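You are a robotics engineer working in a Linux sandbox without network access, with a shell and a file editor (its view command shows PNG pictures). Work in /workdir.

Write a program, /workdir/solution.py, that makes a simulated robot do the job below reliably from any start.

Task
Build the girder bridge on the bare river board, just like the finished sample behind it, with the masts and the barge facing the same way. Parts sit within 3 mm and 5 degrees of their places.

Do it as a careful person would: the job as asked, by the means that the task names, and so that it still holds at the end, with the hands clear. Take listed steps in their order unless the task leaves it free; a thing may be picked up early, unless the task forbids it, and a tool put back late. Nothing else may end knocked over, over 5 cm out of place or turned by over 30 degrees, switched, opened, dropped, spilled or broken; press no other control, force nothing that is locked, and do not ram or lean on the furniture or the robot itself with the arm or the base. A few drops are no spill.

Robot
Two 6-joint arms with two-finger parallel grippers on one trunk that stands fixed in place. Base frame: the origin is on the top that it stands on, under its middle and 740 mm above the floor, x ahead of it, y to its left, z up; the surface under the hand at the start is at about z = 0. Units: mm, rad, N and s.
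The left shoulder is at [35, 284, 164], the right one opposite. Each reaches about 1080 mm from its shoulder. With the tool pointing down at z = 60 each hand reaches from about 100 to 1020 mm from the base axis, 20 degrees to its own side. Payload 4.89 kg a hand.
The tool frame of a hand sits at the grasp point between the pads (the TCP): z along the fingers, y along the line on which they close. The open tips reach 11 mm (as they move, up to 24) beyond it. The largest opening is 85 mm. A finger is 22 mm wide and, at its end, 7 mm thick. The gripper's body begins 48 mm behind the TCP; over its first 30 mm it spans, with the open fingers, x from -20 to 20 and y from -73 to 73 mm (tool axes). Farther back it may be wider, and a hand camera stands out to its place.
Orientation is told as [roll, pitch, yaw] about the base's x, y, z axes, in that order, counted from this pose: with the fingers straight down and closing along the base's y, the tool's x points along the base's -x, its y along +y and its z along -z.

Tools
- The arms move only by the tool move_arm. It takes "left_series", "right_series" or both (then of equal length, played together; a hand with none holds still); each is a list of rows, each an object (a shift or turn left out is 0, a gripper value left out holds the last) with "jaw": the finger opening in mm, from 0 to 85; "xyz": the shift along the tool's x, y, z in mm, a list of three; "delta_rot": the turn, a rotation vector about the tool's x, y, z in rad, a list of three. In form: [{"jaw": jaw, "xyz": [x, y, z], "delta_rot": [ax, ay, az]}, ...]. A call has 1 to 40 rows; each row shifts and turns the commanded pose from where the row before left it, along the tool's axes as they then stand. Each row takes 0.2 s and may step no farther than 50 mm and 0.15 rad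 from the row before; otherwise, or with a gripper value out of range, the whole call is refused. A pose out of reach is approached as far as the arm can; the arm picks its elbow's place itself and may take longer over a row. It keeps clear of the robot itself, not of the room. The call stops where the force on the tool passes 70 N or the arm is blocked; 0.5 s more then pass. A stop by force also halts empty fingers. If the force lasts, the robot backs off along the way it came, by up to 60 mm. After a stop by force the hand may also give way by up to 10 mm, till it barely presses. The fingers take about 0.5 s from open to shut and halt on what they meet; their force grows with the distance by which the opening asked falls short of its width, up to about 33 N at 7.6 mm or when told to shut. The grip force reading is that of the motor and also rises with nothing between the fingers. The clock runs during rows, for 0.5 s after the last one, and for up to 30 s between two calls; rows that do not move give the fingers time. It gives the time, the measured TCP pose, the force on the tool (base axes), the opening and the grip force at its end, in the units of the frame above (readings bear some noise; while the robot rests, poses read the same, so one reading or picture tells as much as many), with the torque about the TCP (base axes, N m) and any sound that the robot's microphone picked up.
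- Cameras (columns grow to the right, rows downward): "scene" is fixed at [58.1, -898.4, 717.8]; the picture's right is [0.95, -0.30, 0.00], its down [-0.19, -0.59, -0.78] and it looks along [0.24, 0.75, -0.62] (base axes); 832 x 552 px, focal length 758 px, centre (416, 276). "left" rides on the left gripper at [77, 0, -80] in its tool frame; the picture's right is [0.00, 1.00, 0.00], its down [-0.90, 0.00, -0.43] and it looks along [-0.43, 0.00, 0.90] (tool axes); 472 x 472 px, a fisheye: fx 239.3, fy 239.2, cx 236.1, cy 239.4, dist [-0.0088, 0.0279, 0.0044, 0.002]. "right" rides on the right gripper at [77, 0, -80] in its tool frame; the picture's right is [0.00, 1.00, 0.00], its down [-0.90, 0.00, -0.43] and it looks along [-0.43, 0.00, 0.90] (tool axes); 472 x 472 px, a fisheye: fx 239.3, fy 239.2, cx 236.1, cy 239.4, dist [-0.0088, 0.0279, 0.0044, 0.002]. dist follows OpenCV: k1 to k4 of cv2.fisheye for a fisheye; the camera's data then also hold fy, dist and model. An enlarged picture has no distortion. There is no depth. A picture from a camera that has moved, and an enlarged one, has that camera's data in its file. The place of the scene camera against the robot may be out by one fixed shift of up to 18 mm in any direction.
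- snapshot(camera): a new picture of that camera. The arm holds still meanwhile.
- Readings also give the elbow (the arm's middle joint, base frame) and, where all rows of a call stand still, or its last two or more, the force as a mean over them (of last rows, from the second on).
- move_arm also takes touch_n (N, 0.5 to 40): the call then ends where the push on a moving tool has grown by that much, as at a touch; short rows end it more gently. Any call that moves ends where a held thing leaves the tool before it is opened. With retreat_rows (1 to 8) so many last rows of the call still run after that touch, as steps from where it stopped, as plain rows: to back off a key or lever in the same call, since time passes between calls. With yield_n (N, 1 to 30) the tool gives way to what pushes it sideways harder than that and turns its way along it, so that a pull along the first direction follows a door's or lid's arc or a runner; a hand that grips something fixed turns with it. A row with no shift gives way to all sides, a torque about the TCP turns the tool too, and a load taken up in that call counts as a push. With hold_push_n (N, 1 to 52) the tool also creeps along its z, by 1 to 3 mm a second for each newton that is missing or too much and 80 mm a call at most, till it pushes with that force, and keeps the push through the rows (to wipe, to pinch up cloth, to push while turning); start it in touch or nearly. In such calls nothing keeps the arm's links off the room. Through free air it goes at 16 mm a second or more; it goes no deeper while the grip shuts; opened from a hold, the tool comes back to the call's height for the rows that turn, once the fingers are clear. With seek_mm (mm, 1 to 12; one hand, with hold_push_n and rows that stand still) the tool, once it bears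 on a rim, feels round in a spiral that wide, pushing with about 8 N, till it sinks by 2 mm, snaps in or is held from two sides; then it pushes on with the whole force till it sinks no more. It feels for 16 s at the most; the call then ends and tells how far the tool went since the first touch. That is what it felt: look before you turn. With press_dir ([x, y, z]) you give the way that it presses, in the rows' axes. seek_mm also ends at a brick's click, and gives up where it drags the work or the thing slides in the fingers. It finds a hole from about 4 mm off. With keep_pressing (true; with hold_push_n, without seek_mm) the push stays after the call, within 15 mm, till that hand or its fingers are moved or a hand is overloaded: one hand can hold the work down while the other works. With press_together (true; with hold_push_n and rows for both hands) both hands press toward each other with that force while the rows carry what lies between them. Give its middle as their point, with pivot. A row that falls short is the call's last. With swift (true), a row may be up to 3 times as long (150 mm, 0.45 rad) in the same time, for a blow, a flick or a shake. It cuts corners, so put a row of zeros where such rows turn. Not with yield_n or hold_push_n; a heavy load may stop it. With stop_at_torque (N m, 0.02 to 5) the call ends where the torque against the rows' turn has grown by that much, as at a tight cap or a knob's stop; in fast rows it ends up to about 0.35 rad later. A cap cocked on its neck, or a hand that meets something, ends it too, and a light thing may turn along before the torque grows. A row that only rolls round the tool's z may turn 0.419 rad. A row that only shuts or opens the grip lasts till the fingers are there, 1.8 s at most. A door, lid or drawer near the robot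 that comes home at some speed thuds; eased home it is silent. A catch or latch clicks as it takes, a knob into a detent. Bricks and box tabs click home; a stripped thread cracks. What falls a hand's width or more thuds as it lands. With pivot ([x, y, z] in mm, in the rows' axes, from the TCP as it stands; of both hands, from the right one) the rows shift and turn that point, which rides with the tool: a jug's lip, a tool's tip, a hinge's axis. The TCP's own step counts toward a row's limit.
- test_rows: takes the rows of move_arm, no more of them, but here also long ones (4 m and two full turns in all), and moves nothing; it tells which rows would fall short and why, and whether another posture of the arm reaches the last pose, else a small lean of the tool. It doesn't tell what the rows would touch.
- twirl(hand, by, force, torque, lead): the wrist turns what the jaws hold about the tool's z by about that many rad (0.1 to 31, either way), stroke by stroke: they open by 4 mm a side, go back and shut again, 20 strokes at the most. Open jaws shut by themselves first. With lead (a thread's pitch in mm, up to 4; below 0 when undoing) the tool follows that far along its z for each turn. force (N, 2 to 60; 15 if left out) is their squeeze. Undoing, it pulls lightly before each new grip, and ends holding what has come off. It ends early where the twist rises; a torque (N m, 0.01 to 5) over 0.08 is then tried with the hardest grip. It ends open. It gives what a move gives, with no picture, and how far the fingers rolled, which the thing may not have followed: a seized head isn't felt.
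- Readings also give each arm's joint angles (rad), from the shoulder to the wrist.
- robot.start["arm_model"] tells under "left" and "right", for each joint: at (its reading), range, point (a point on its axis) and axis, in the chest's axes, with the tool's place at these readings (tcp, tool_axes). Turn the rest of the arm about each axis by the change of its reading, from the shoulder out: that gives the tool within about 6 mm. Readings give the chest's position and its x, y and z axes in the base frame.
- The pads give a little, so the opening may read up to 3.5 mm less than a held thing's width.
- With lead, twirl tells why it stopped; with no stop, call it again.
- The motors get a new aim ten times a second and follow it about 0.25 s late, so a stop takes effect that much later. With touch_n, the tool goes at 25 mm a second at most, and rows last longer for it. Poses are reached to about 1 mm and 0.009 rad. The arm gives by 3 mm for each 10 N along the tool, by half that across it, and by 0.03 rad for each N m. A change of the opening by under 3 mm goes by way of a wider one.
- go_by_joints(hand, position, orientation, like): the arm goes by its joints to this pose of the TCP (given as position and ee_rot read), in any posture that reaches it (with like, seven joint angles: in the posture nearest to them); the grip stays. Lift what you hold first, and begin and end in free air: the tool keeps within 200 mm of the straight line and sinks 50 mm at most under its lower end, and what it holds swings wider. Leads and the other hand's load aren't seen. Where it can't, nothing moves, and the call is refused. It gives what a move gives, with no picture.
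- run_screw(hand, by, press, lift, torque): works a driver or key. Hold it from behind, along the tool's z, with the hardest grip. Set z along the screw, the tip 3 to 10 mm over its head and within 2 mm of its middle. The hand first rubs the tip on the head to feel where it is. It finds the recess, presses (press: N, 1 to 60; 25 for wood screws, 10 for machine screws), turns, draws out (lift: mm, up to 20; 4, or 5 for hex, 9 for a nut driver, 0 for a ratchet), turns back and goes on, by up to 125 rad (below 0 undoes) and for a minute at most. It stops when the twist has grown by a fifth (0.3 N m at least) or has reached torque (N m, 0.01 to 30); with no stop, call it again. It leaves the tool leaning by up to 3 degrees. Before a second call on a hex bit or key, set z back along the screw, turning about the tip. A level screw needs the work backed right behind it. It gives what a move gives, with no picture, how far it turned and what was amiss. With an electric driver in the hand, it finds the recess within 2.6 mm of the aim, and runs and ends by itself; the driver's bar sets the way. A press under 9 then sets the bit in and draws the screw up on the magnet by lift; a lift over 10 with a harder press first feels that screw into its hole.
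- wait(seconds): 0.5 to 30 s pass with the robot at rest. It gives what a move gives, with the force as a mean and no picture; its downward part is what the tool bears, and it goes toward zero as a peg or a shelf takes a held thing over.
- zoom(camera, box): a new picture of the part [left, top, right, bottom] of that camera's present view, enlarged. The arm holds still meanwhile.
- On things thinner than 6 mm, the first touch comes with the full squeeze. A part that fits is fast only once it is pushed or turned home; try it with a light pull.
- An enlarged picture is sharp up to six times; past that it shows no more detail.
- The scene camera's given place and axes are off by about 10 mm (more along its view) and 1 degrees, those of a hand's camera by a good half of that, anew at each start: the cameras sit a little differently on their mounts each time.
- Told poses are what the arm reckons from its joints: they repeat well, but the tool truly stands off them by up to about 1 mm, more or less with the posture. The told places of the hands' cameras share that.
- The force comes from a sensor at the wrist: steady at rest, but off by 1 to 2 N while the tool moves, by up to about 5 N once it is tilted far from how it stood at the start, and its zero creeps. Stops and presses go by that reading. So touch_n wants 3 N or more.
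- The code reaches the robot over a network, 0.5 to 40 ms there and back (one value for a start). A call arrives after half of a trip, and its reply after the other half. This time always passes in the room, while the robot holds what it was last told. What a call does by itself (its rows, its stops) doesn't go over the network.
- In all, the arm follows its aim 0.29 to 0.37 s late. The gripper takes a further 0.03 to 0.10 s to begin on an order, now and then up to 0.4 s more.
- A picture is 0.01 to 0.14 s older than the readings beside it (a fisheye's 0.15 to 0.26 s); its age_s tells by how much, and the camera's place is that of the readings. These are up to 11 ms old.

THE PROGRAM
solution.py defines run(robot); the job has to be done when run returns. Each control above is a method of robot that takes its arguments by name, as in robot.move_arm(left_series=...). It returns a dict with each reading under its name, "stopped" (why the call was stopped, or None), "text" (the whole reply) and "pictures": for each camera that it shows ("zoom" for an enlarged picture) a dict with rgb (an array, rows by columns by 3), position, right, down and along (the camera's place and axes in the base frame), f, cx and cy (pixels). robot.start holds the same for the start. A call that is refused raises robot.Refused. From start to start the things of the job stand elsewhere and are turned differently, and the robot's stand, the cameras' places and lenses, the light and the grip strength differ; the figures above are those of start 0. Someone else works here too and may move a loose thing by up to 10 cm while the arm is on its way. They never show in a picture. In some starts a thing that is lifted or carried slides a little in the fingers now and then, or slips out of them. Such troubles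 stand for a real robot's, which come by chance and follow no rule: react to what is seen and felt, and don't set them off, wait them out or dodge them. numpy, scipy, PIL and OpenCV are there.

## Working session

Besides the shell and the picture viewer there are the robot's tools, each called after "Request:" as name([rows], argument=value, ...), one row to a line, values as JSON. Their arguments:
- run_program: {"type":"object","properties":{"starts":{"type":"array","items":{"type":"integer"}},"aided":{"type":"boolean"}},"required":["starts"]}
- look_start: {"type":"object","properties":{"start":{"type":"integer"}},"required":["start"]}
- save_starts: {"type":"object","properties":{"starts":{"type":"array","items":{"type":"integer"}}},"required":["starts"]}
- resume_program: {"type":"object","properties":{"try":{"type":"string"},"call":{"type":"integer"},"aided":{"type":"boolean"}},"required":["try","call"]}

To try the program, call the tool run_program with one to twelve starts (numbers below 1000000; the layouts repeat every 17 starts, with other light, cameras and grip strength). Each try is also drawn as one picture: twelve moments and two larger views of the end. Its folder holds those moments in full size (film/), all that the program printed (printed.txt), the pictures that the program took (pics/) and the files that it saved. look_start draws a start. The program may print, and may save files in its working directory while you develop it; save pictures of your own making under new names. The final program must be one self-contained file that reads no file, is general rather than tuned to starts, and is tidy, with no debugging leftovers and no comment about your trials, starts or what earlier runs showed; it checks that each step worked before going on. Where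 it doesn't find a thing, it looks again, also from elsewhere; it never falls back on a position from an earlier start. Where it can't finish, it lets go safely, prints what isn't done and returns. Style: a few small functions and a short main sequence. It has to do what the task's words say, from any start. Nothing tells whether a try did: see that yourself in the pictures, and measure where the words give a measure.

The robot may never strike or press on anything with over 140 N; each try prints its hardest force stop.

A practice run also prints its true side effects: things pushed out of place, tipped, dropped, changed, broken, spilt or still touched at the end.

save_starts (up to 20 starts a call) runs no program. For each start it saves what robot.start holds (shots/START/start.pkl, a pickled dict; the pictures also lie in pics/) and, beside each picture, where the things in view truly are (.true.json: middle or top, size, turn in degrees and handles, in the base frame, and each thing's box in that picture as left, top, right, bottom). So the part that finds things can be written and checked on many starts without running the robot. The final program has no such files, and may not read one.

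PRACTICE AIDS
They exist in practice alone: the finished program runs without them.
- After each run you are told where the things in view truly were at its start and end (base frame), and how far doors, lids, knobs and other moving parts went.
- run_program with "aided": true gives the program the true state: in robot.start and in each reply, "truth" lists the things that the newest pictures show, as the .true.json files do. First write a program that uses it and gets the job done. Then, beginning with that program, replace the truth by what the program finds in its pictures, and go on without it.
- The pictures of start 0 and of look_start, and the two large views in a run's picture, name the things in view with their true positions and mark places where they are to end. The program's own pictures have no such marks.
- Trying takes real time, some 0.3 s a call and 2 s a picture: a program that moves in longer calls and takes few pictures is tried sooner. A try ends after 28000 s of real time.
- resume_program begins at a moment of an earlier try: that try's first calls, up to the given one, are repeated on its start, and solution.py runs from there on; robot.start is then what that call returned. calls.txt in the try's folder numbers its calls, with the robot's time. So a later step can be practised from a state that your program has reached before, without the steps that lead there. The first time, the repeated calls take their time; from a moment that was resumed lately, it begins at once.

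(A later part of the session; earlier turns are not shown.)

```bash
cd /workdir; grep -n -E "TROUBLE|lost|pick|locate|placed|grip|aside|checkpoint|slide|found" runs/030_start92/log.txt | cut -c1-220 | head -220
```

```text
20:[c152 v44 632s] checkpoint
26:[c166 v47 676s] pick pier right (464.1,334.5,0.0,47.7) cost 0 lean 0.0
28:[c174 v49 689s]   found (464.0,334.5,0.2,47.4) 0.89
31:[c187 v50 709s]   grip [0.26 0.68 0.45 0.28 0.04 0.3 ] 56.0 [ 0.3 -0.6 -0.3]
47:[c203 v53 765s]   placed [ 0.25 -0.34 -0.18 -0.    0.02  0.11]
48:[c203 v53 765s] checkpoint
54:[c216 v56 794s] pick abutment right (372.3,-214.3,0.0,0.9) cost 0 lean 0.0
55:[c223 v58 809s]   found (372.4,-214.1,0.5,0.8) 0.88
58:[c230 v59 822s]   grip [ 0.35  0.17 -0.48  0.1  -0.12  0.31] 56.0 [-0.8 -0.1  2.6]
74:[c242 v62 881s]   placed [-0.36  0.06  0.24  0.03 -0.03 -0.09]
75:[c242 v62 881s] checkpoint
80:[c255 v65 902s] pick abutment right (370.8,329.8,0.0,-53.2) cost 0 lean 0.0
82:[c263 v67 911s]   found (370.7,330.0,0.5,-53.4) 0.82
85:[c271 v68 922s]   grip [ 0.43 -0.13  0.13  0.19 -0.1   0.27] 56.0 [ 0.  -0.4  0.6]
101:[c283 v71 974s]   placed [-0.05  0.15  0.14  0.01 -0.02 -0.28]
102:[c283 v71 974s] checkpoint
108:[c299 v75 995s] pick barge right (455.9,-57.0,0.0,-91.1) cost 3 lean 0.0
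109:[c306 v77 1007s]   found (455.5,-56.9,0.4,-90.8) 0.87
112:[c318 v78 1022s]   grip [-0.09 -0.3   0.45 -0.29 -0.    0.2 ] 58.8 [0.3 0.1 0.1]
116:[c320 v78 1029s] TROUBLE the right arm stopped: stopped in row 23 (right hand): the held thing left the tool; the commanded pose is now the measured one
137:[c372 v92 1181s]   locate barge (333.8,137.9,44.6,9.4 up [-0.02  0.1  -0.99]) 0.28 -0 (476.3,17.8,105.8,76.6 up [-0.01  1.    0.04]) 0.50 -0 (476.1,16.9,106.6,-90.1 up [ 0.    0.87 -0.48]) 0.38 -0 (477.0,18.2,104.4,4
147:[c397 v98 1291s]   locate barge (331.1,142.5,46.9,3.0 up [-0.05 -0.03 -1.  ]) 0.20 -0 (230.5,140.3,41.8,90.4 up [-1.   -0.06 -0.02]) 0.36 -0 (241.0,149.0,79.0,168.1 up [-1.    0.05 -0.04]) 0.20 -0 (231.6,154.7,84.3,-
156:[c415 v104 1347s]   locate barge (333.7,141.6,47.1,7.2 up [ 0.14  0.04 -0.99]) 0.28 -0 (480.5,77.4,101.0,-97.0 up [ 0.03 -0.95  0.3 ]) 0.44 -0 (487.5,84.5,104.0,-179.4 up [ 1.    0.04 -0.01]) 0.47 -0 (487.2,68.0,105.
164:[c432 v109 1408s]   locate barge (330.7,140.7,45.7,2.5 up [ 0.07 -0.05 -1.  ]) 0.37 -0 (53.5,34.8,145.6,-139.1 up [-0.56 -0.8   0.22]) 0.35 -0 (49.4,30.0,137.8,-23.5 up [ 0.   -0.99  0.13]) 0.35 -0 (55.3,33.9,144.6,-
170:[c454 v114 1482s]   locate barge (331.8,139.0,48.2,6.5 up [ 0.   -0.01 -1.  ]) -0.15 -1 (114.9,366.4,42.1,-177.4 up [-0.15 -0.98 -0.1 ]) 0.43 -0 (115.6,369.7,33.2,-141.4 up [-0.04  0.95  0.3 ]) 0.31 -0 (102.9,373.6,3
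181:[c474 v120 1548s]   locate barge (331.8,139.0,48.2,6.5 up [ 0.   -0.01 -1.  ]) -0.15 -1 (247.0,-64.3,76.0,98.8 up [0.86 0.51 0.01]) 0.38 -0 (254.1,-62.1,98.3,-91.8 up [-0.92  0.38 -0.05]) 0.32 -0 (246.4,-64.5,90.3,-9
188:[c490 v125 1630s]   locate barge (331.8,139.0,48.2,6.5 up [ 0.   -0.01 -1.  ]) -0.15 -1 (249.7,-107.9,91.6,12.3 up [-0.87 -0.43  0.23]) 0.41 -0 (57.1,-35.3,131.1,3.2 up [-0.03 -0.06  1.  ]) 0.39 -0 (243.2,-102.8,96.1
220:[c609 v161 1907s] checkpoint
224:[c622 v164 1934s] pick deck right (377.3,99.8,0.0,86.1) cost 0 lean 0.0
225:[c629 v166 1946s]   found (377.1,100.2,0.6,86.0) 0.83
228:[c639 v167 1963s]   grip [ 0.03 -0.61 -0.63 -0.11  0.02 -0.02] 59.6 [ 0.1  0.  -0.5]
246:[c652 v170 2015s]   placed [-0.59  0.07  0.07  0.03 -0.03  0.39]
275:[c768 v205 2258s] checkpoint
279:[c789 v209 2302s]   lost barge (581.6,351.0,0.0,171.2)
280:[c789 v209 2302s] TROUBLE a barge has been moved
296:[c842 v223 2440s]   locate barge (579.3,350.6,3.7,-1.6 up [-0.05 -0.02  1.  ]) 0.29 -0 (523.8,188.2,136.6,-179.1 up [ 1.    0.02 -0.05]) 0.63 2 (525.6,191.1,137.1,-85.8 up [-0.99 -0.09  0.14]) 0.59 1 (529.4,183.3,131
303:[c860 v229 2500s]   locate barge (577.4,351.0,0.6,173.8) 0.31 -0 (524.1,33.1,140.3,80.4 up [-0.99  0.14  0.  ]) 0.50 -0 (520.0,32.9,140.5,-179.8 up [ 0.95  0.29 -0.11]) 0.52 -0 (509.4,120.2,66.6,84.0 up [ 0.1   0.78 
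313:[c873 v233 2551s]   locate barge (581.6,351.0,-0.0,171.2) 0.00 -1 (124.5,465.3,31.7,-34.6 up [-0.06  0.02  1.  ]) 0.42 -0 (129.7,462.3,39.3,-155.2 up [-0.12 -0.99  0.06]) 0.41 -0 (128.3,466.7,49.4,-133.1 up [-1.    0
324:[c892 v239 2613s]   locate barge (582.4,352.2,1.6,173.8) 0.36 -0 (201.6,16.7,28.5,177.3 up [ 0.   -1.    0.05]) 0.37 -0 (180.5,15.8,31.5,-140.8 up [-0.15  0.97 -0.17]) 0.32 -0 (191.9,12.2,39.6,172.2 up [ 0.99 -0.07 -
330:[c910 v245 2677s]   locate barge (581.6,351.0,-0.0,171.2) 0.00 -1 (567.5,21.9,52.2,-48.7 up [-0.02 -1.   -0.06]) 0.53 -0 (517.3,114.7,67.6,-86.5 up [-0.15 -0.12 -0.98]) 0.50 -0 (563.1,25.8,49.9,-176.8 up [ 0.19 -0.  
338:[c928 v251 2738s]   locate barge (581.6,351.0,-0.0,171.2) 0.00 -1 (219.9,-17.7,88.3,-103.3 up [-0.13  0.04 -0.99]) 0.45 -0 (212.2,-17.1,86.2,63.6 up [-0.24 -0.78 -0.57]) 0.44 -0 (229.5,-21.4,85.3,-36.0 up [ 0.23  0.9
346:[c947 v257 2796s]   locate barge (581.6,351.0,-0.0,171.2) 0.00 -1 (578.2,-242.8,104.9,1.2 up [-0.93 -0.23  0.27]) 0.13 -0 (587.8,-269.1,102.9,-28.8 up [-0.17  0.98 -0.06]) 0.11 -0 (580.2,-272.9,100.6,-92.1 up [ 0.06 
347:[c947 v257 2796s] checkpoint
348:[c949 v257 2813s] pick barge left (523.8,188.2,136.6,-179.1 up [ 1.    0.02 -0.05]) cost 2.96 lean 0.05
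349:[c956 v259 2823s]   found (532.4,188.4,134.8,-179.6 up [-0.99 -0.08  0.06]) 0.47
350:[c956 v259 2823s]   lost barge (523.8,188.2,136.6,-179.1 up [ 1.    0.02 -0.05])
351:[c956 v259 2823s] TROUBLE the barge is no longer there
366:[c1008 v273 2929s]   locate barge (532.0,190.2,135.6,1.6 up [ 1.   -0.07  0.07]) 0.51 -0 (524.2,45.2,139.1,-100.2 up [ 0.01 -0.96  0.28]) 0.38 -0 (527.0,52.1,138.5,-124.9 up [ 1.   -0.03 -0.03]) 0.46 -0 (522.2,49.2,1
372:[c1026 v279 2979s]   locate barge (523.5,188.3,136.9,-0.4 up [-1.   -0.05 -0.08]) 0.67 1 (517.1,108.2,59.8,-89.5 up [ 0.07 -0.01  1.  ]) 0.48 -0 (519.8,107.3,56.1,11.4 up [-0.05  0.01  1.  ]) 0.48 -0 (516.6,111.1,60.
380:[c1046 v285 3034s]   locate barge (523.1,190.7,136.3,-0.3 up [-1.    0.   -0.07]) 0.60 0 (362.5,225.3,77.6,64.3 up [0.57 0.18 0.81]) 0.45 -0 (365.2,228.3,68.7,153.7 up [-1.    0.01  0.02]) 0.45 -0 (352.8,213.3,87.0,2
391:[c1066 v291 3096s]   locate barge (523.8,188.2,136.6,-179.1 up [ 1.    0.02 -0.05]) 0.00 -1 (177.8,50.5,12.4,-90.3 up [-0.01  0.01 -1.  ]) 0.27 -0 (168.4,49.9,2.8,-36.8 up [-0.05  1.   -0.04]) 0.39 -0 (168.7,44.2,3.1
400:[c1084 v297 3158s]   locate barge (523.8,188.2,136.6,-179.1 up [ 1.    0.02 -0.05]) 0.00 -1 (273.0,23.1,66.4,-89.7 up [-0.   -0.06 -1.  ]) 0.50 -0 (272.7,27.9,69.2,-89.3 up [-0.    0.27 -0.96]) 0.49 -0 (267.2,23.0,58
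407:[c1098 v301 3213s]   locate barge (523.8,188.2,136.6,-179.1 up [ 1.    0.02 -0.05]) 0.00 -1 (112.3,469.5,26.4,-22.5 up [0.   0.14 0.99]) 0.21 -0 (113.8,468.0,34.5,123.4 up [ 0.02 -1.    0.07]) 0.28 -0 (109.8,460.9,38
414:[c1117 v307 3264s]   locate barge (523.8,188.2,136.6,-179.1 up [ 1.    0.02 -0.05]) 0.00 -1 (588.4,-232.3,95.4,-9.5 up [ 0.93 -0.17 -0.34]) 0.17 -0 (598.8,-208.2,98.9,-1.8 up [ 1.    0.05 -0.01]) 0.12 -0 (585.5,-218.
415:[c1117 v307 3264s] checkpoint
416:[c1119 v307 3279s] pick barge left (523.5,188.3,136.9,-0.4 up [-1.   -0.05 -0.08]) cost 2.63 lean 0.09
417:[c1126 v309 3287s]   found (524.9,188.2,139.7,175.2 up [ 0.99  0.11 -0.02]) 0.53
418:[c1126 v309 3287s]   lost barge (523.5,188.3,136.9,-0.4 up [-1.   -0.05 -0.08])
419:[c1126 v309 3287s] TROUBLE the barge is no longer there
436:[c1178 v323 3400s]   locate barge (523.1,187.1,136.6,-178.2 up [ 1.    0.07 -0.06]) 0.55 -0 (575.2,91.5,61.2,152.4 up [ 0.02 -1.    0.09]) 0.60 2 (521.8,56.3,154.7,-9.7 up [-0.12  0.99 -0.02]) 0.56 1 (574.5,72.9,63.3
444:[c1198 v329 3457s]   locate barge (523.8,187.3,136.2,-179.2 up [ 1.    0.05 -0.04]) 0.55 -0 (524.2,190.3,137.1,-88.0 up [-0.98 -0.03  0.18]) 0.66 2 (524.0,183.2,137.3,92.2 up [-0.98  0.16 -0.11]) 0.48 -0 (516.1,194.8
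452:[c1216 v335 3521s]   locate barge (523.5,186.1,136.6,-178.6 up [ 0.99  0.1  -0.1 ]) 0.69 2 (567.0,89.8,62.7,117.8 up [ 0.06 -1.    0.04]) 0.58 2 (570.5,85.7,62.4,94.6 up [ 0.06 -1.   -0.02]) 0.59 2 (572.1,78.8,61.7,3
463:[c1236 v341 3594s]   locate barge (523.5,188.3,136.9,-0.4 up [-1.   -0.05 -0.08]) 0.00 -1 (195.2,31.2,12.5,173.8) 0.35 -0 (192.3,19.1,27.3,71.5 up [-0.03 -1.    0.01]) 0.34 -0 (169.2,99.5,29.1,-12.0 up [-0.74  0.45 -
471:[c1249 v345 3649s]   locate barge (523.5,188.3,136.9,-0.4 up [-1.   -0.05 -0.08]) 0.00 -1 (276.4,227.6,138.3,-95.8 up [-0.89 -0.45  0.12]) 0.47 -0 (276.2,219.6,139.0,173.7 up [-0.83  0.11  0.55]) 0.45 -0 (276.4,220.0
480:[c1267 v351 3707s]   locate barge (523.5,188.3,136.9,-0.4 up [-1.   -0.05 -0.08]) 0.00 -1 (217.2,-18.2,76.2,76.4) 0.45 -0 (222.2,-25.6,87.5,-47.4 up [ 0.07 -0.19 -0.98]) 0.40 -0 (224.3,-3.0,81.7,-109.6 up [-0.06  0.9
489:[c1286 v357 3776s]   locate barge (523.5,188.3,136.9,-0.4 up [-1.   -0.05 -0.08]) 0.00 -1 (581.3,-268.6,94.5,-102.7 up [ 0.13  0.9  -0.42]) 0.19 -0 (582.8,-211.0,106.8,1.5 up [-0.84  0.52  0.17]) 0.15 -0 (596.0,-202.
519:[c1407 v392 4024s] checkpoint
524:[c1428 v396 4066s]   lost barge (568.4,423.1,0.0,119.8)
525:[c1428 v396 4066s] TROUBLE a barge has been moved
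543:[c1481 v410 4170s]   locate barge (569.4,421.8,1.0,-65.2) 0.30 -0 (303.0,580.9,37.7,89.0 up [-0.96  0.26 -0.05]) 0.50 -0 (290.9,593.3,34.1,22.2 up [-0.93 -0.04 -0.36]) 0.53 -0 (302.1,578.5,34.1,81.8 up [-0.99  0.12 -
548:[c1500 v416 4215s]   locate barge (570.0,420.4,-1.1,119.9 up [ 0.06 -0.03  1.  ]) 0.29 -0 (500.1,112.1,68.5,-72.8 up [-0.04  0.99 -0.1 ]) 0.54 -0 (512.0,102.2,63.3,-43.4 up [0.03 1.   0.03]) 0.48 -0 (518.7,114.5,57.7
553:[c1509 v419 4247s]   locate barge (568.4,423.1,-0.0,119.8) 0.00 -1 (215.1,572.3,8.2,-21.5 up [-0.01 -0.98  0.18]) 0.58 3 (223.9,567.8,9.6,-40.7 up [ 0.06 -0.98  0.18]) 0.51 -0 (219.7,582.0,15.8,85.0 up [ 0.19  0.97 -
562:[c1528 v425 4298s]   locate barge (568.4,423.1,-0.0,119.8) 0.00 -1 (199.2,87.3,144.5,-179.3 up [-0.99  0.07 -0.12]) 0.31 -0 (197.0,81.9,144.3,-85.7 up [ 0.96  0.27 -0.1 ]) 0.27 -0 (200.1,89.9,141.8,-178.8 up [-0.98 -
572:[c1546 v431 4356s]   locate barge (568.4,423.1,-0.0,119.8) 0.00 -1 (528.2,87.7,67.7,-55.4 up [ 0.14  0.97 -0.22]) 0.50 -0 (564.2,70.7,60.7,-88.3 up [ 0.22  0.97 -0.04]) 0.52 -0 (560.1,74.0,56.1,-174.3 up [0.52 0.07 0
582:[c1564 v437 4410s]   locate barge (568.4,423.1,-0.0,119.8) 0.00 -1 (182.8,-44.0,134.1,90.7 up [0.03 0.16 0.99]) 0.38 -0 (182.7,-44.4,131.5,90.0 up [0.01 0.17 0.99]) 0.38 -0 (187.4,-50.4,136.1,-8.1 up [ 0.14 -0.99 -0.
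587:[c1582 v443 4453s]   locate barge (568.4,423.1,-0.0,119.8) 0.00 -1 (592.9,-161.2,92.7,33.2 up [ 0.04  1.   -0.04]) 0.35 -0 (588.0,-153.7,93.6,-74.5 up [ 1.    0.03 -0.03]) 0.41 -0 (594.6,-146.4,111.1,-0.7 up [ 0.97  
616:[c1706 v479 4630s] checkpoint
618:[c1719 v482 4644s] pick deck right (344.7,-71.9,0.0,96.7) cost 1 lean 0.0
619:[c1726 v484 4651s]   found (344.7,-72.0,0.6,96.7) 0.94
622:[c1736 v485 4661s]   grip [ 0.25 -0.09 -0.51 -0.1   0.14 -0.16] 58.0 [-1.2 -0.4 -0.4]
640:[c1749 v488 4697s]   placed [ 0.5  -0.25 -0.04 -0.02 -0.05 -0.39]
665:[c1862 v522 4893s] checkpoint
666:[c1876 v525 4915s] pick girder right (268.8,-284.4,0.0,74.3) cost 0 lean 0.0
667:[c1883 v527 4927s]   found (268.8,-284.4,0.5,74.3) 0.89
670:[c1890 v528 4937s]   grip [-0.28 -0.34 -0.09 -0.26  0.23  0.  ] 6.8 [-0.7 -0.2  0.6]
685:[c1900 v530 5002s]   >> seek time_s: 3770.0 left_position: [-454.8, 765.3, 399.0] left_ee_rot: [0.003, 0.002, 2.85] left_force: [-0.7, 2.4, 0.3] left_mean force: [-0.7, 2.05, 0.06] left_torque: [-0.35, -0.06, 0.0] le
689:[c1905 v531 5009s]   placed [-0.52  0.09  0.05  0.04  0.    0.27]
690:[c1905 v531 5009s]   lost girder (210.8,-25.4,66.4,-89.8)
691:[c1905 v531 5009s] TROUBLE the girder does not sit in its place
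704:[c1958 v545 5154s]   locate girder (206.0,-25.7,132.0,-90.1 up [-0.01  0.01 -1.  ]) 0.44 -0 (192.6,-22.3,27.8,90.0 up [ 0.    0.92 -0.39]) 0.91 494 (194.0,-22.4,16.4,-127.5 up [-0.01 -1.   -0.01]) 0.59 54 (193.9,-22.
730:[c2081 v582 5350s] checkpoint
731:[c2085 v582 5364s] pick girder right (192.6,-22.3,27.8,90.0 up [ 0.    0.92 -0.39]) cost 11.82 lean 0.0
732:[c2092 v584 5378s]   found (193.0,-22.5,29.0,89.5 up [ 0.    0.92 -0.39]) 0.9
735:[c2095 v585 5382s]   slide [-31.82 -31.82   0.  ] False (154.6,-38.8,40.4,120.0 up [ 0.  0. -1.])
736:[c2097 v585 5390s]   lost girder (161.1,-54.2,28.7,89.4 up [ 0.01  0.92 -0.39])
739:[c2120 v591 5464s]   locate girder (160.6,-50.6,25.6,88.2 up [ 0.03  0.94 -0.34]) 0.36 -0 (192.7,-22.3,28.1,90.0 up [ 0.    0.92 -0.39]) 0.88 507 (192.7,-22.3,28.1,90.0 up [ 0.    0.92 -0.39]) 0.88 506 (195.5,-22.3,2
766:[c2242 v628 5672s] checkpoint
767:[c2246 v628 5691s] pick girder right (192.7,-22.3,28.1,90.0 up [ 0.    0.92 -0.39]) cost 10.25 lean 0.0
768:[c2253 v630 5705s]   found (192.8,-22.4,27.8,89.8 up [ 0.    0.92 -0.39]) 0.88
771:[c2256 v631 5709s]   slide [-32.34 -13.39   0.  ] False (185.9,-47.7,56.3,-59.9 up [ 0. -0. -1.])
772:[c2258 v631 5717s]   lost girder (160.5,-35.8,28.0,89.9 up [ 0.    0.92 -0.38])
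775:[c2281 v637 5796s]   locate girder (161.4,-32.3,24.1,73.4 up [ 0.1   0.96 -0.25]) 0.88 568 (161.4,-32.3,24.1,73.0 up [ 0.1   0.96 -0.25]) 0.88 572 (163.3,-33.3,16.9,-175.1 up [-0.11 -0.99  0.  ]) 0.60 75 (161.2,-32.6
801:[c2403 v674 6000s] checkpoint
802:[c2405 v674 6004s] pick girder right (161.4,-32.3,24.1,73.0 up [ 0.1   0.96 -0.25]) cost 4.53 lean 0.26
803:[c2412 v676 6015s]   found (161.5,-32.1,24.0,73.5 up [ 0.1   0.96 -0.25]) 0.91
806:[c2420 v677 6026s]   grip [ 0.56  0.45 -0.13 -0.11  0.02  0.02] 8.0 [-1.1  0.6  0.4]
813:[c2435 v679 6094s]   grip [-0.21  0.    0.15 -0.02  0.1  -0.02] 6.8 [-0.3  5.2 -1.1]
814:[c2443 v679 6114s]   aside (370.0,-30.8,0.0,-120.0)
822:[c2457 v682 6143s] checkpoint
827:[c2473 v686 6162s]   lost barge (499.7,453.9,0.0,123.1)
828:[c2473 v686 6162s] TROUBLE a barge has been moved
843:[c2526 v700 6277s]   locate barge (500.2,456.0,-0.9,-59.7 up [0.   0.09 1.  ]) 0.29 -0 (382.1,608.4,52.6,-8.3 up [-0.7   0.06 -0.71]) 0.23 -0 (400.5,622.6,63.4,-89.4 up [-1.   -0.03 -0.09]) 0.24 -0 (396.8,609.5,49.2,
849:[c2545 v706 6327s]   locate barge (499.6,455.7,0.1,-59.8 up [-0.03 -0.05  1.  ]) 0.32 -0 (517.5,127.4,59.8,-89.3 up [-0.17  0.01  0.99]) 0.47 -0 (516.4,130.4,59.2,90.0 up [0.1  0.06 0.99]) 0.50 -0 (500.0,115.9,64.6,-
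854:[c2554 v709 6356s]   locate barge (499.7,453.9,-0.0,123.1) 0.00 -1 (217.3,582.9,1.2,161.9 up [-0.05 -0.15  0.99]) 0.55 1 (215.3,585.7,23.0,-133.6 up [-0.64 -0.76 -0.05]) 0.46 -0 (214.8,584.7,10.2,-153.1 up [-0.19 -0.
863:[c2570 v714 6398s]   locate barge (499.7,453.9,-0.0,123.1) 0.00 -1 (183.6,109.8,35.1,177.9 up [ 0.84 -0.09 -0.54]) 0.37 -0 (183.6,109.3,34.9,179.2 up [ 0.84 -0.06 -0.54]) 0.38 -0 (189.2,105.1,21.7,52.6 up [-0.02 -1. 
873:[c2588 v720 6449s]   locate barge (499.2,453.5,8.6,-57.6 up [ 0.01 -0.   -1.  ]) 0.05 -1 (533.0,-47.4,143.3,1.3 up [ 0.96 -0.26  0.07]) 0.59 2 (532.9,-47.5,142.9,-1.4 up [1.   0.01 0.07]) 0.70 5 (532.9,-45.7,142.5,0.
883:[c2606 v726 6505s]   locate barge (499.7,453.9,-0.0,123.1) 0.00 -1 (255.9,-26.8,69.1,-2.3) 0.49 -0 (248.0,-8.1,80.9,-64.5 up [-0.03  1.    0.03]) 0.41 -0 (260.7,-23.8,93.4,140.8 up [-0.64 -0.18 -0.75]) 0.40 -0
887:[c2624 v732 6550s]   locate barge (499.7,453.9,-0.0,123.1) 0.00 -1 (588.8,-136.8,89.3,97.7 up [ 1.   -0.01  0.02]) 0.41 -0 (587.3,-147.6,98.2,-14.3 up [-1.   -0.01 -0.09]) 0.42 -0 (587.4,-158.6,98.2,-91.8 up [0.07 0.
888:[c2624 v732 6550s] checkpoint
889:[c2626 v732 6555s] pick barge left (532.9,-47.5,142.9,-1.4 up [1.   0.01 0.07]) cost 10.41 lean 0.98
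890:[c2633 v734 6562s]   found (523.0,-46.6,142.9,179.5 up [ 1.   -0.   -0.03]) 0.49
891:[c2633 v734 6562s]   lost barge (532.9,-47.5,142.9,-1.4 up [1.   0.01 0.07])
892:[c2633 v734 6562s] TROUBLE the barge is no longer there
908:[c2683 v748 6667s]   locate barge (523.3,-46.9,142.5,-0.1 up [-1.   -0.05 -0.01]) 0.51 -0 (586.9,-88.3,136.1,-0.2 up [ 0.18 -0.98 -0.04]) 0.59 2 (572.7,-76.0,130.2,26.6 up [-0.51  0.27  0.81]) 0.54 -0 (578.7,-80.4,13
917:[c2701 v754 6721s]   locate barge (532.3,-45.3,143.0,-1.4 up [1.   0.02 0.06]) 0.64 2 (532.5,-8.7,143.5,-0.4 up [1.   0.03 0.07]) 0.57 1 (567.6,73.3,62.1,-178.4 up [-0.   -0.07 -1.  ]) 0.52 -0 (526.1,-6.5,138.3,-94.2
921:[c2726 v760 6777s]   locate barge (520.4,-48.5,146.2,176.1 up [ 0.99  0.04 -0.14]) 0.60 0 (593.1,-144.6,86.2,2.7 up [-1.    0.02  0.09]) 0.48 -0 (595.3,-143.7,88.4,108.5 up [-0.99 -0.15  0.04]) 0.46 -0 (593.7,-141.7,
927:[c2746 v766 6825s]   locate barge (532.9,-47.5,142.9,-1.4 up [1.   0.01 0.07]) 0.00 -1 (250.1,-28.0,92.5,137.9 up [-0.62 -0.63 -0.46]) 0.45 -0 (242.8,-24.2,91.6,-16.0 up [-0.61  0.29  0.74]) 0.47 -0 (249.2,-24.1,90.8
937:[c2765 v772 6872s]   locate barge (532.9,-47.5,142.9,-1.4 up [1.   0.01 0.07]) 0.00 -1 (253.6,-27.2,68.5,178.3) 0.53 -0 (253.1,-27.3,68.5,178.0) 0.54 -0 (244.2,-17.0,85.7,150.2 up [-0.05 -0.09 -1.  ]) 0.50 -0
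943:[c2786 v778 6923s]   locate barge (532.9,-47.5,142.9,-1.4 up [1.   0.01 0.07]) 0.00 -1 (112.5,-354.1,88.3,-114.2 up [-1.   -0.01  0.07]) 0.62 1 (117.7,-356.2,81.1,65.3 up [ 0.94 -0.06  0.34]) 0.67 1 (116.5,-367.4,87.
951:[c2811 v784 6977s]   locate barge (532.9,-47.5,142.9,-1.4 up [1.   0.01 0.07]) 0.00 -1 (520.2,168.0,127.0,0.1 up [-0.99 -0.02 -0.15]) 0.53 -0 (529.4,164.8,132.3,-179.7 up [-0.98  0.09  0.16]) 0.57 1 (530.9,169.3,133.
952:[c2811 v784 6977s] checkpoint
953:[c2813 v784 6982s] pick barge left (532.3,-45.3,143.0,-1.4 up [1.   0.02 0.06]) cost 10.2 lean 0.99
954:[c2820 v786 6990s]   found (534.4,-44.5,145.7,-178.1 up [-0.98  0.11  0.13]) 0.46
955:[c2820 v786 6990s]   lost barge (532.3,-45.3,143.0,-1.4 up [1.   0.02 0.06])
956:[c2820 v786 6990s] TROUBLE the barge is no longer there
972:[c2870 v800 7090s]   locate barge (532.9,-44.0,141.4,-0.7 up [1.   0.04 0.05]) 0.53 -0 (570.7,30.2,51.7,99.3 up [ 0.02  1.   -0.  ]) 0.57 2 (577.3,-81.8,133.3,171.9 up [ 0.4  -0.83  0.39]) 0.56 0 (575.9,14.6,61.8,-16
981:[c2888 v806 7147s]   locate barge (523.4,-44.4,143.8,178.4 up [ 1.   -0.07 -0.06]) 0.70 2 (567.7,97.5,54.4,-79.1 up [-0.03 -0.98  0.2 ]) 0.54 -0 (567.8,75.4,50.3,6.8 up [ 0.01 -0.25  0.97]) 0.53 -0 (571.2,96.7,54.5,9
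1007:[c3012 v842 7348s] checkpoint
1008:[c3017 v842 7360s] pick barge left (229.8,579.7,0.0,174.4) cost 4.5 lean 0.3
1009:[c3025 v844 7371s]   found (232.0,581.5,0.2,-1.0) 0.32
1010:[c3025 v844 7371s]   lost barge (229.8,579.7,0.0,174.4)
1011:[c3025 v844 7371s] TROUBLE the barge is no longer there
1024:[c3068 v855 7455s]   locate barge (225.9,582.5,2.5,-9.7 up [ 0.   -0.07  1.  ]) 0.48 -0 (216.6,571.3,22.7,-65.4 up [0.87 0.12 0.49]) 0.52 -0 (219.2,580.4,28.6,112.8 up [ 0.99 -0.1   0.12]) 0.47 -0 (221.7,579.0,28.3,
1029:[c3088 v861 7501s]   locate barge (232.0,580.7,2.7,175.8 up [-0.11 -0.04  0.99]) 0.41 -0 (379.5,610.7,55.4,167.9 up [ 0.84  0.05 -0.55]) 0.24 -0 (387.9,607.1,48.5,83.6 up [-0.72  0.7   0.02]) 0.19 -0 (385.3,617.2,37
1040:[c3104 v866 7552s]   locate barge (229.8,579.7,-0.0,174.4) 0.00 -1 (195.4,97.9,21.6,-125.9 up [ 0.07  1.   -0.02]) 0.45 -0 (111.5,378.3,41.6,-113.6 up [-0.26  0.66 -0.71]) 0.32 -0 (282.0,137.5,13.5,52.8 up [-0.05  1
1049:[c3123 v872 7602s]   locate barge (229.8,579.7,-0.0,174.4) 0.00 -1 (513.1,110.9,112.5,-174.9 up [ 0.06  1.   -0.01]) 0.74 4 (524.9,108.6,107.0,4.5 up [ 0.99 -0.1  -0.07]) 0.63 3 (513.9,113.8,112.0,4.8 up [-0.91  0.4
1050:[c3123 v872 7602s] checkpoint
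1051:[c3125 v872 7612s] pick barge left (513.1,110.9,112.5,-174.9 up [ 0.06  1.   -0.01]) cost 4.71 lean 0.18
1052:[c3132 v874 7623s]   found (515.1,105.5,113.5,-64.4 up [-0.05 -0.99  0.11]) 0.45
1053:[c3132 v874 7623s]   lost barge (513.1,110.9,112.5,-174.9 up [ 0.06  1.   -0.01])
1054:[c3132 v874 7623s] TROUBLE the barge is no longer there
1072:[c3182 v888 7736s]   locate barge (512.4,113.3,115.5,37.2 up [-0.02 -1.   -0.02]) 0.47 -0 (571.3,68.4,51.7,-57.3 up [ 0.04 -1.    0.02]) 0.54 -0 (570.4,66.4,52.6,-118.3 up [ 0.05 -1.   -0.03]) 0.54 -0 (564.3,77.3,65
1082:[c3201 v894 7795s]   locate barge (518.8,110.3,113.9,-157.9 up [ 0.12  0.99 -0.05]) 0.66 2 (520.4,149.7,144.6,-146.8 up [ 0.13  0.99 -0.08]) 0.57 1 (524.1,150.2,134.5,125.1 up [-0.99  0.13  0.03]) 0.46 -0 (520.4,148
1086:[c3219 v900 7840s]   locate barge (516.4,110.0,112.6,-8.4 up [-0.05 -1.    0.01]) 0.63 1 (599.7,-147.5,88.9,-12.7 up [ 1.    0.03 -0.07]) 0.45 -0 (588.3,-143.9,98.1,-19.6 up [ 0.67 -0.43 -0.61]) 0.42 -0 (597.7,-147.
1096:[c3237 v906 7892s]   locate barge (513.1,110.9,112.5,-174.9 up [ 0.06  1.   -0.01]) 0.00 -1 (252.4,-19.4,88.4,-168.8 up [-0.64  0.61 -0.47]) 0.48 -0 (256.9,-15.2,82.3,118.7 up [ 0.46 -0.59  0.66]) 0.46 -0 (240.7,2.5
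1106:[c3253 v911 7946s]   locate barge (513.1,110.9,112.5,-174.9 up [ 0.06  1.   -0.01]) 0.00 -1 (189.5,138.3,21.7,-161.3 up [-0.    1.   -0.01]) 0.38 -0 (179.8,134.1,16.2,-2.5 up [-0.04  0.09  1.  ]) 0.30 -0 (197.1,128.
1114:[c3271 v917 7990s]   locate barge (513.1,110.9,112.5,-174.9 up [ 0.06  1.   -0.01]) 0.00 -1 (241.8,-26.2,69.4,-2.7) 0.76 72 (241.8,-25.9,69.4,-2.9) 0.77 73 (256.2,-26.3,69.6,-2.9 up [-0.01  0.04  1.  ]) 0.51 -0
1115:[c3271 v917 7990s] checkpoint
1116:[c3273 v917 8000s] pick barge left (241.8,-25.9,69.4,-2.9) cost 4.03 lean 0.01
1117:[c3280 v919 8012s]   found (241.5,-26.2,69.8,-2.8) 0.85
1120:[c3287 v920 8022s]   grip [-0.03 -0.14 -0.28  0.44 -0.04 -0.14] 18.0 [ 0.4  1.8 -1.8]
1121:[c3288 v920 8026s]   aside (370.0,89.6,0.0,-30.0)
1129:[c3302 v923 8055s] checkpoint
1134:[c3321 v926 8089s] pick barge right (370.3,89.0,0.9,-30.4) cost 7.5 lean 0.3
1135:[c3328 v928 8098s]   found (370.3,88.7,1.0,-30.4) 0.9
1138:[c3337 v929 8109s]   grip [-0.79 -0.13  0.66 -0.12 -0.31 -0.22] 58.8 [ 0.   1.2 -0.3]
1154:[c3353 v932 8146s]   placed [0.41 0.24 0.06 0.   0.   0.07]
1155:[c3353 v932 8146s] checkpoint
1160:[c3369 v936 8166s] pick girder right (226.4,335.2,0.0,101.2) cost 0 lean 0.0
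1161:[c3376 v938 8177s]   found (226.3,335.1,0.3,101.2) 0.91
1164:[c3384 v939 8188s]   grip [ 0.1  -0.05 -0.4  -0.03 -0.27  0.13] 6.8 [0.4 0.4 0. ]
1180:[c3399 v942 8254s]   placed [-0.31 -0.56  0.62  0.05 -0.08  0.22]
1181:[c3399 v942 8254s] checkpoint
1183:[c3412 v945 8269s] pick girder right (370.7,-30.5,0.9,-119.7) cost 0 lean 0.0
1184:[c3420 v947 8284s]   found (370.5,-30.6,0.4,-119.7) 0.9
1187:[c3427 v948 8293s]   grip [ 0.52 -0.18  0.04  0.29 -0.14 -0.01] 6.8 [0.8 1.3 0. ]
1203:[c3440 v951 8354s]   placed [-0.38 -0.26  0.72 -0.07  0.04  0.18]
1204:[c3440 v951 8354s] checkpoint
1206:[c3453 v954 8370s] pick girder right (83.1,263.6,0.0,-35.5) cost 2 lean 0.0
1207:[c3461 v956 8384s]   found (82.7,263.5,0.2,-35.5) 0.91
1210:[c3470 v957 8395s]   grip [-0.21 -0.12  0.31 -0.07 -0.15 -0.29] 6.8 [ 0.   0.3 -0.2]
1225:[c3479 v959 8495s] TROUBLE the girder has left the fingers or meets nothing
1226:[c3482 v959 8502s]   aside (330.0,89.7,0.0,90.0)
1237:[c3526 v968 8836s]   lost deck (235.1,124.7,56.0,89.3)
1246:[c3546 v974 8938s]   locate girder (330.2,82.8,75.8,-88.3 up [ 0.04 -0.05 -1.  ]) 0.53 -0 (332.2,82.8,16.7,87.1 up [ 0.03 -0.97  0.25]) 0.89 534 (333.1,82.6,26.1,34.7 up [ 0.03 -1.    0.02]) 0.69 223 (332.7,102.7,28
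1256:[c3565 v980 9054s]   locate deck (236.7,123.6,65.3,-89.8 up [-0.02 -0.01 -1.  ]) 0.28 -0 (305.6,114.0,14.9,86.3 up [-0.14  0.23  0.96]) 0.63 162 (302.2,145.5,30.3,-99.8 up [ 0.   -1.    0.07]) 0.43 -0 (308.5,107.7,2
1262:[c3584 v986 9129s]   locate deck (236.5,123.4,67.1,-91.2 up [ 0.01  0.02 -1.  ]) 0.43 -0 (306.9,115.4,7.4,90.2 up [-0.    0.25  0.97]) 0.90 589 (307.0,115.4,7.4,90.2 up [-0.    0.25  0.97]) 0.89 585 (307.1,136.2,7.6
1263:[c3584 v986 9129s] checkpoint
1264:[c3592 v986 9171s] pick girder left (332.2,82.8,16.7,87.1 up [ 0.03 -0.97  0.25]) cost 6.75 lean 0.0
1265:[c3601 v988 9191s]   found (332.2,83.4,18.1,86.9 up [ 0.03 -0.97  0.25]) 0.81
1268:[c3604 v989 9195s]   slide [ 69.21 -28.9    0.  ] True (246.7,128.3,54.1,-90.0 up [-0.  0. -1.])
1269:[c3606 v989 9203s]   lost girder (401.4,54.4,18.1,87.1 up [ 0.02 -0.97  0.25])
1273:[c3627 v995 9241s]   lost deck (306.9,115.4,7.4,90.2 up [-0.    0.25  0.97])
1276:[c3627 v995 9269s]   locate girder (398.7,50.9,18.8,-96.8 up [-0.03  0.97  0.24]) 0.20 -0 (342.1,71.8,15.7,60.9 up [ 0.01 -1.    0.03]) 0.80 413 (342.1,71.8,15.7,61.0 up [ 0.01 -1.    0.03]) 0.80 412 (338.8,49.0,15.
1282:[c3645 v1001 9365s]   locate deck (312.9,113.9,5.5,86.3 up [-0.03  0.27  0.96]) 0.41 -0 (318.8,133.6,0.7,90.4) 0.63 146 (318.9,112.8,0.6,90.3) 0.83 485 (318.9,112.8,0.6,90.3) 0.83 486 (318.9,126.6,0.8,-89.6) 0.69 25
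1283:[c3645 v1001 9365s] checkpoint
1284:[c3647 v1001 9393s] pick girder left (342.1,71.8,15.7,60.9 up [ 0.01 -1.    0.03]) cost 4.17 lean 0.17
1285:[c3655 v1003 9408s]   found (342.3,71.8,16.3,54.3 up [ 0.01 -1.    0.02]) 0.83
1288:[c3664 v1004 9422s]   grip [-0.69 -0.17  0.24  0.14 -0.34 -0.11] 62.0 [ 0.4  2.4 -1.6]
1292:[c3668 v1004 9431s] TROUBLE the left arm stopped: stopped in row 10 (left hand): the held thing left the tool; the commanded pose is now the measured one
1303:[c3700 v1012 9497s]   lost deck (318.9,112.8,0.0,90.3)
1308:[c3718 v1018 9583s]   locate girder (360.6,52.6,102.6,140.2 up [-0.02  1.   -0.01]) 0.17 -0 (354.0,87.3,19.6,32.3 up [ 0.04 -1.    0.03]) 0.79 403 (354.0,87.3,19.6,32.2 up [ 0.04 -1.    0.03]) 0.79 403 (354.0,87.3,1
1314:[c3736 v1024 9697s]   locate deck (316.9,114.8,10.5,-89.6 up [-0. -0. -1.]) 0.38 -0 (332.2,114.9,0.6,90.5) 0.80 405 (332.2,114.9,0.6,-89.5) 0.80 405 (332.2,114.9,0.6,90.5) 0.80 407
1315:[c3736 v1024 9697s] checkpoint
1316:[c3738 v1024 9722s] pick girder left (354.0,87.3,19.6,31.4 up [ 0.04 -1.    0.03]) cost 2.19 lean 0.05
1317:[c3746 v1026 9737s]   found (353.9,87.1,19.7,31.5 up [ 0.04 -1.    0.03]) 0.84
1320:[c3753 v1027 9747s]   grip [-0.01 -0.08 -0.12  0.17 -0.1  -0.14] 62.0 [ 0.8  1.  -1. ]
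1327:[c3769 v1029 9794s]   grip [ 0.08  0.13 -0.63 -0.07 -0.04 -0.16] 6.8 [-1.5 -0.3  3.5]
1328:[c3777 v1029 9816s]   aside (410.0,-150.4,0.0,-120.0)
1336:[c3792 v1032 9844s] checkpoint
1337:[c3796 v1032 9876s] pick deck right (332.2,114.9,0.0,90.5) cost 10.42 lean 0.0
1338:[c3804 v1034 9890s]   found (332.0,114.8,0.5,90.5) 0.94
1341:[c3807 v1035 9894s]   slide [ 52.89 -53.17   0.  ] False (323.2,147.4,37.3,-150.0 up [-0.  0. -1.])
1342:[c3809 v1035 9902s]   lost deck (384.9,61.7,0.4,90.5)
1347:[c3832 v1041 9959s]   locate deck (379.5,62.0,-0.6,92.4 up [ 0.04 -0.03  1.  ]) 0.25 -0 (356.6,97.1,0.2,90.4) 0.98 1030 (356.6,97.1,0.2,-89.6) 0.98 1030 (356.6,97.1,0.2,90.4) 0.98 1030 (356.6,97.1,0.2,-89.6) 0.98 10
1348:[c3832 v1041 9959s] checkpoint
1351:[c3851 v1044 9996s] pick deck left (356.6,97.1,0.0,90.4) cost 0 lean 0.0
1352:[c3858 v1046 10004s]   found (356.7,97.1,1.0,90.4) 0.92
1355:[c3867 v1047 10014s]   grip [ 0.15 -0.49 -0.52  0.15  0.01 -0.34] 58.0 [-0.4  1.4  1.2]
1373:[c3882 v1050 10047s]   placed [ 0.07  0.22  0.05 -0.   -0.02 -0.21]
```

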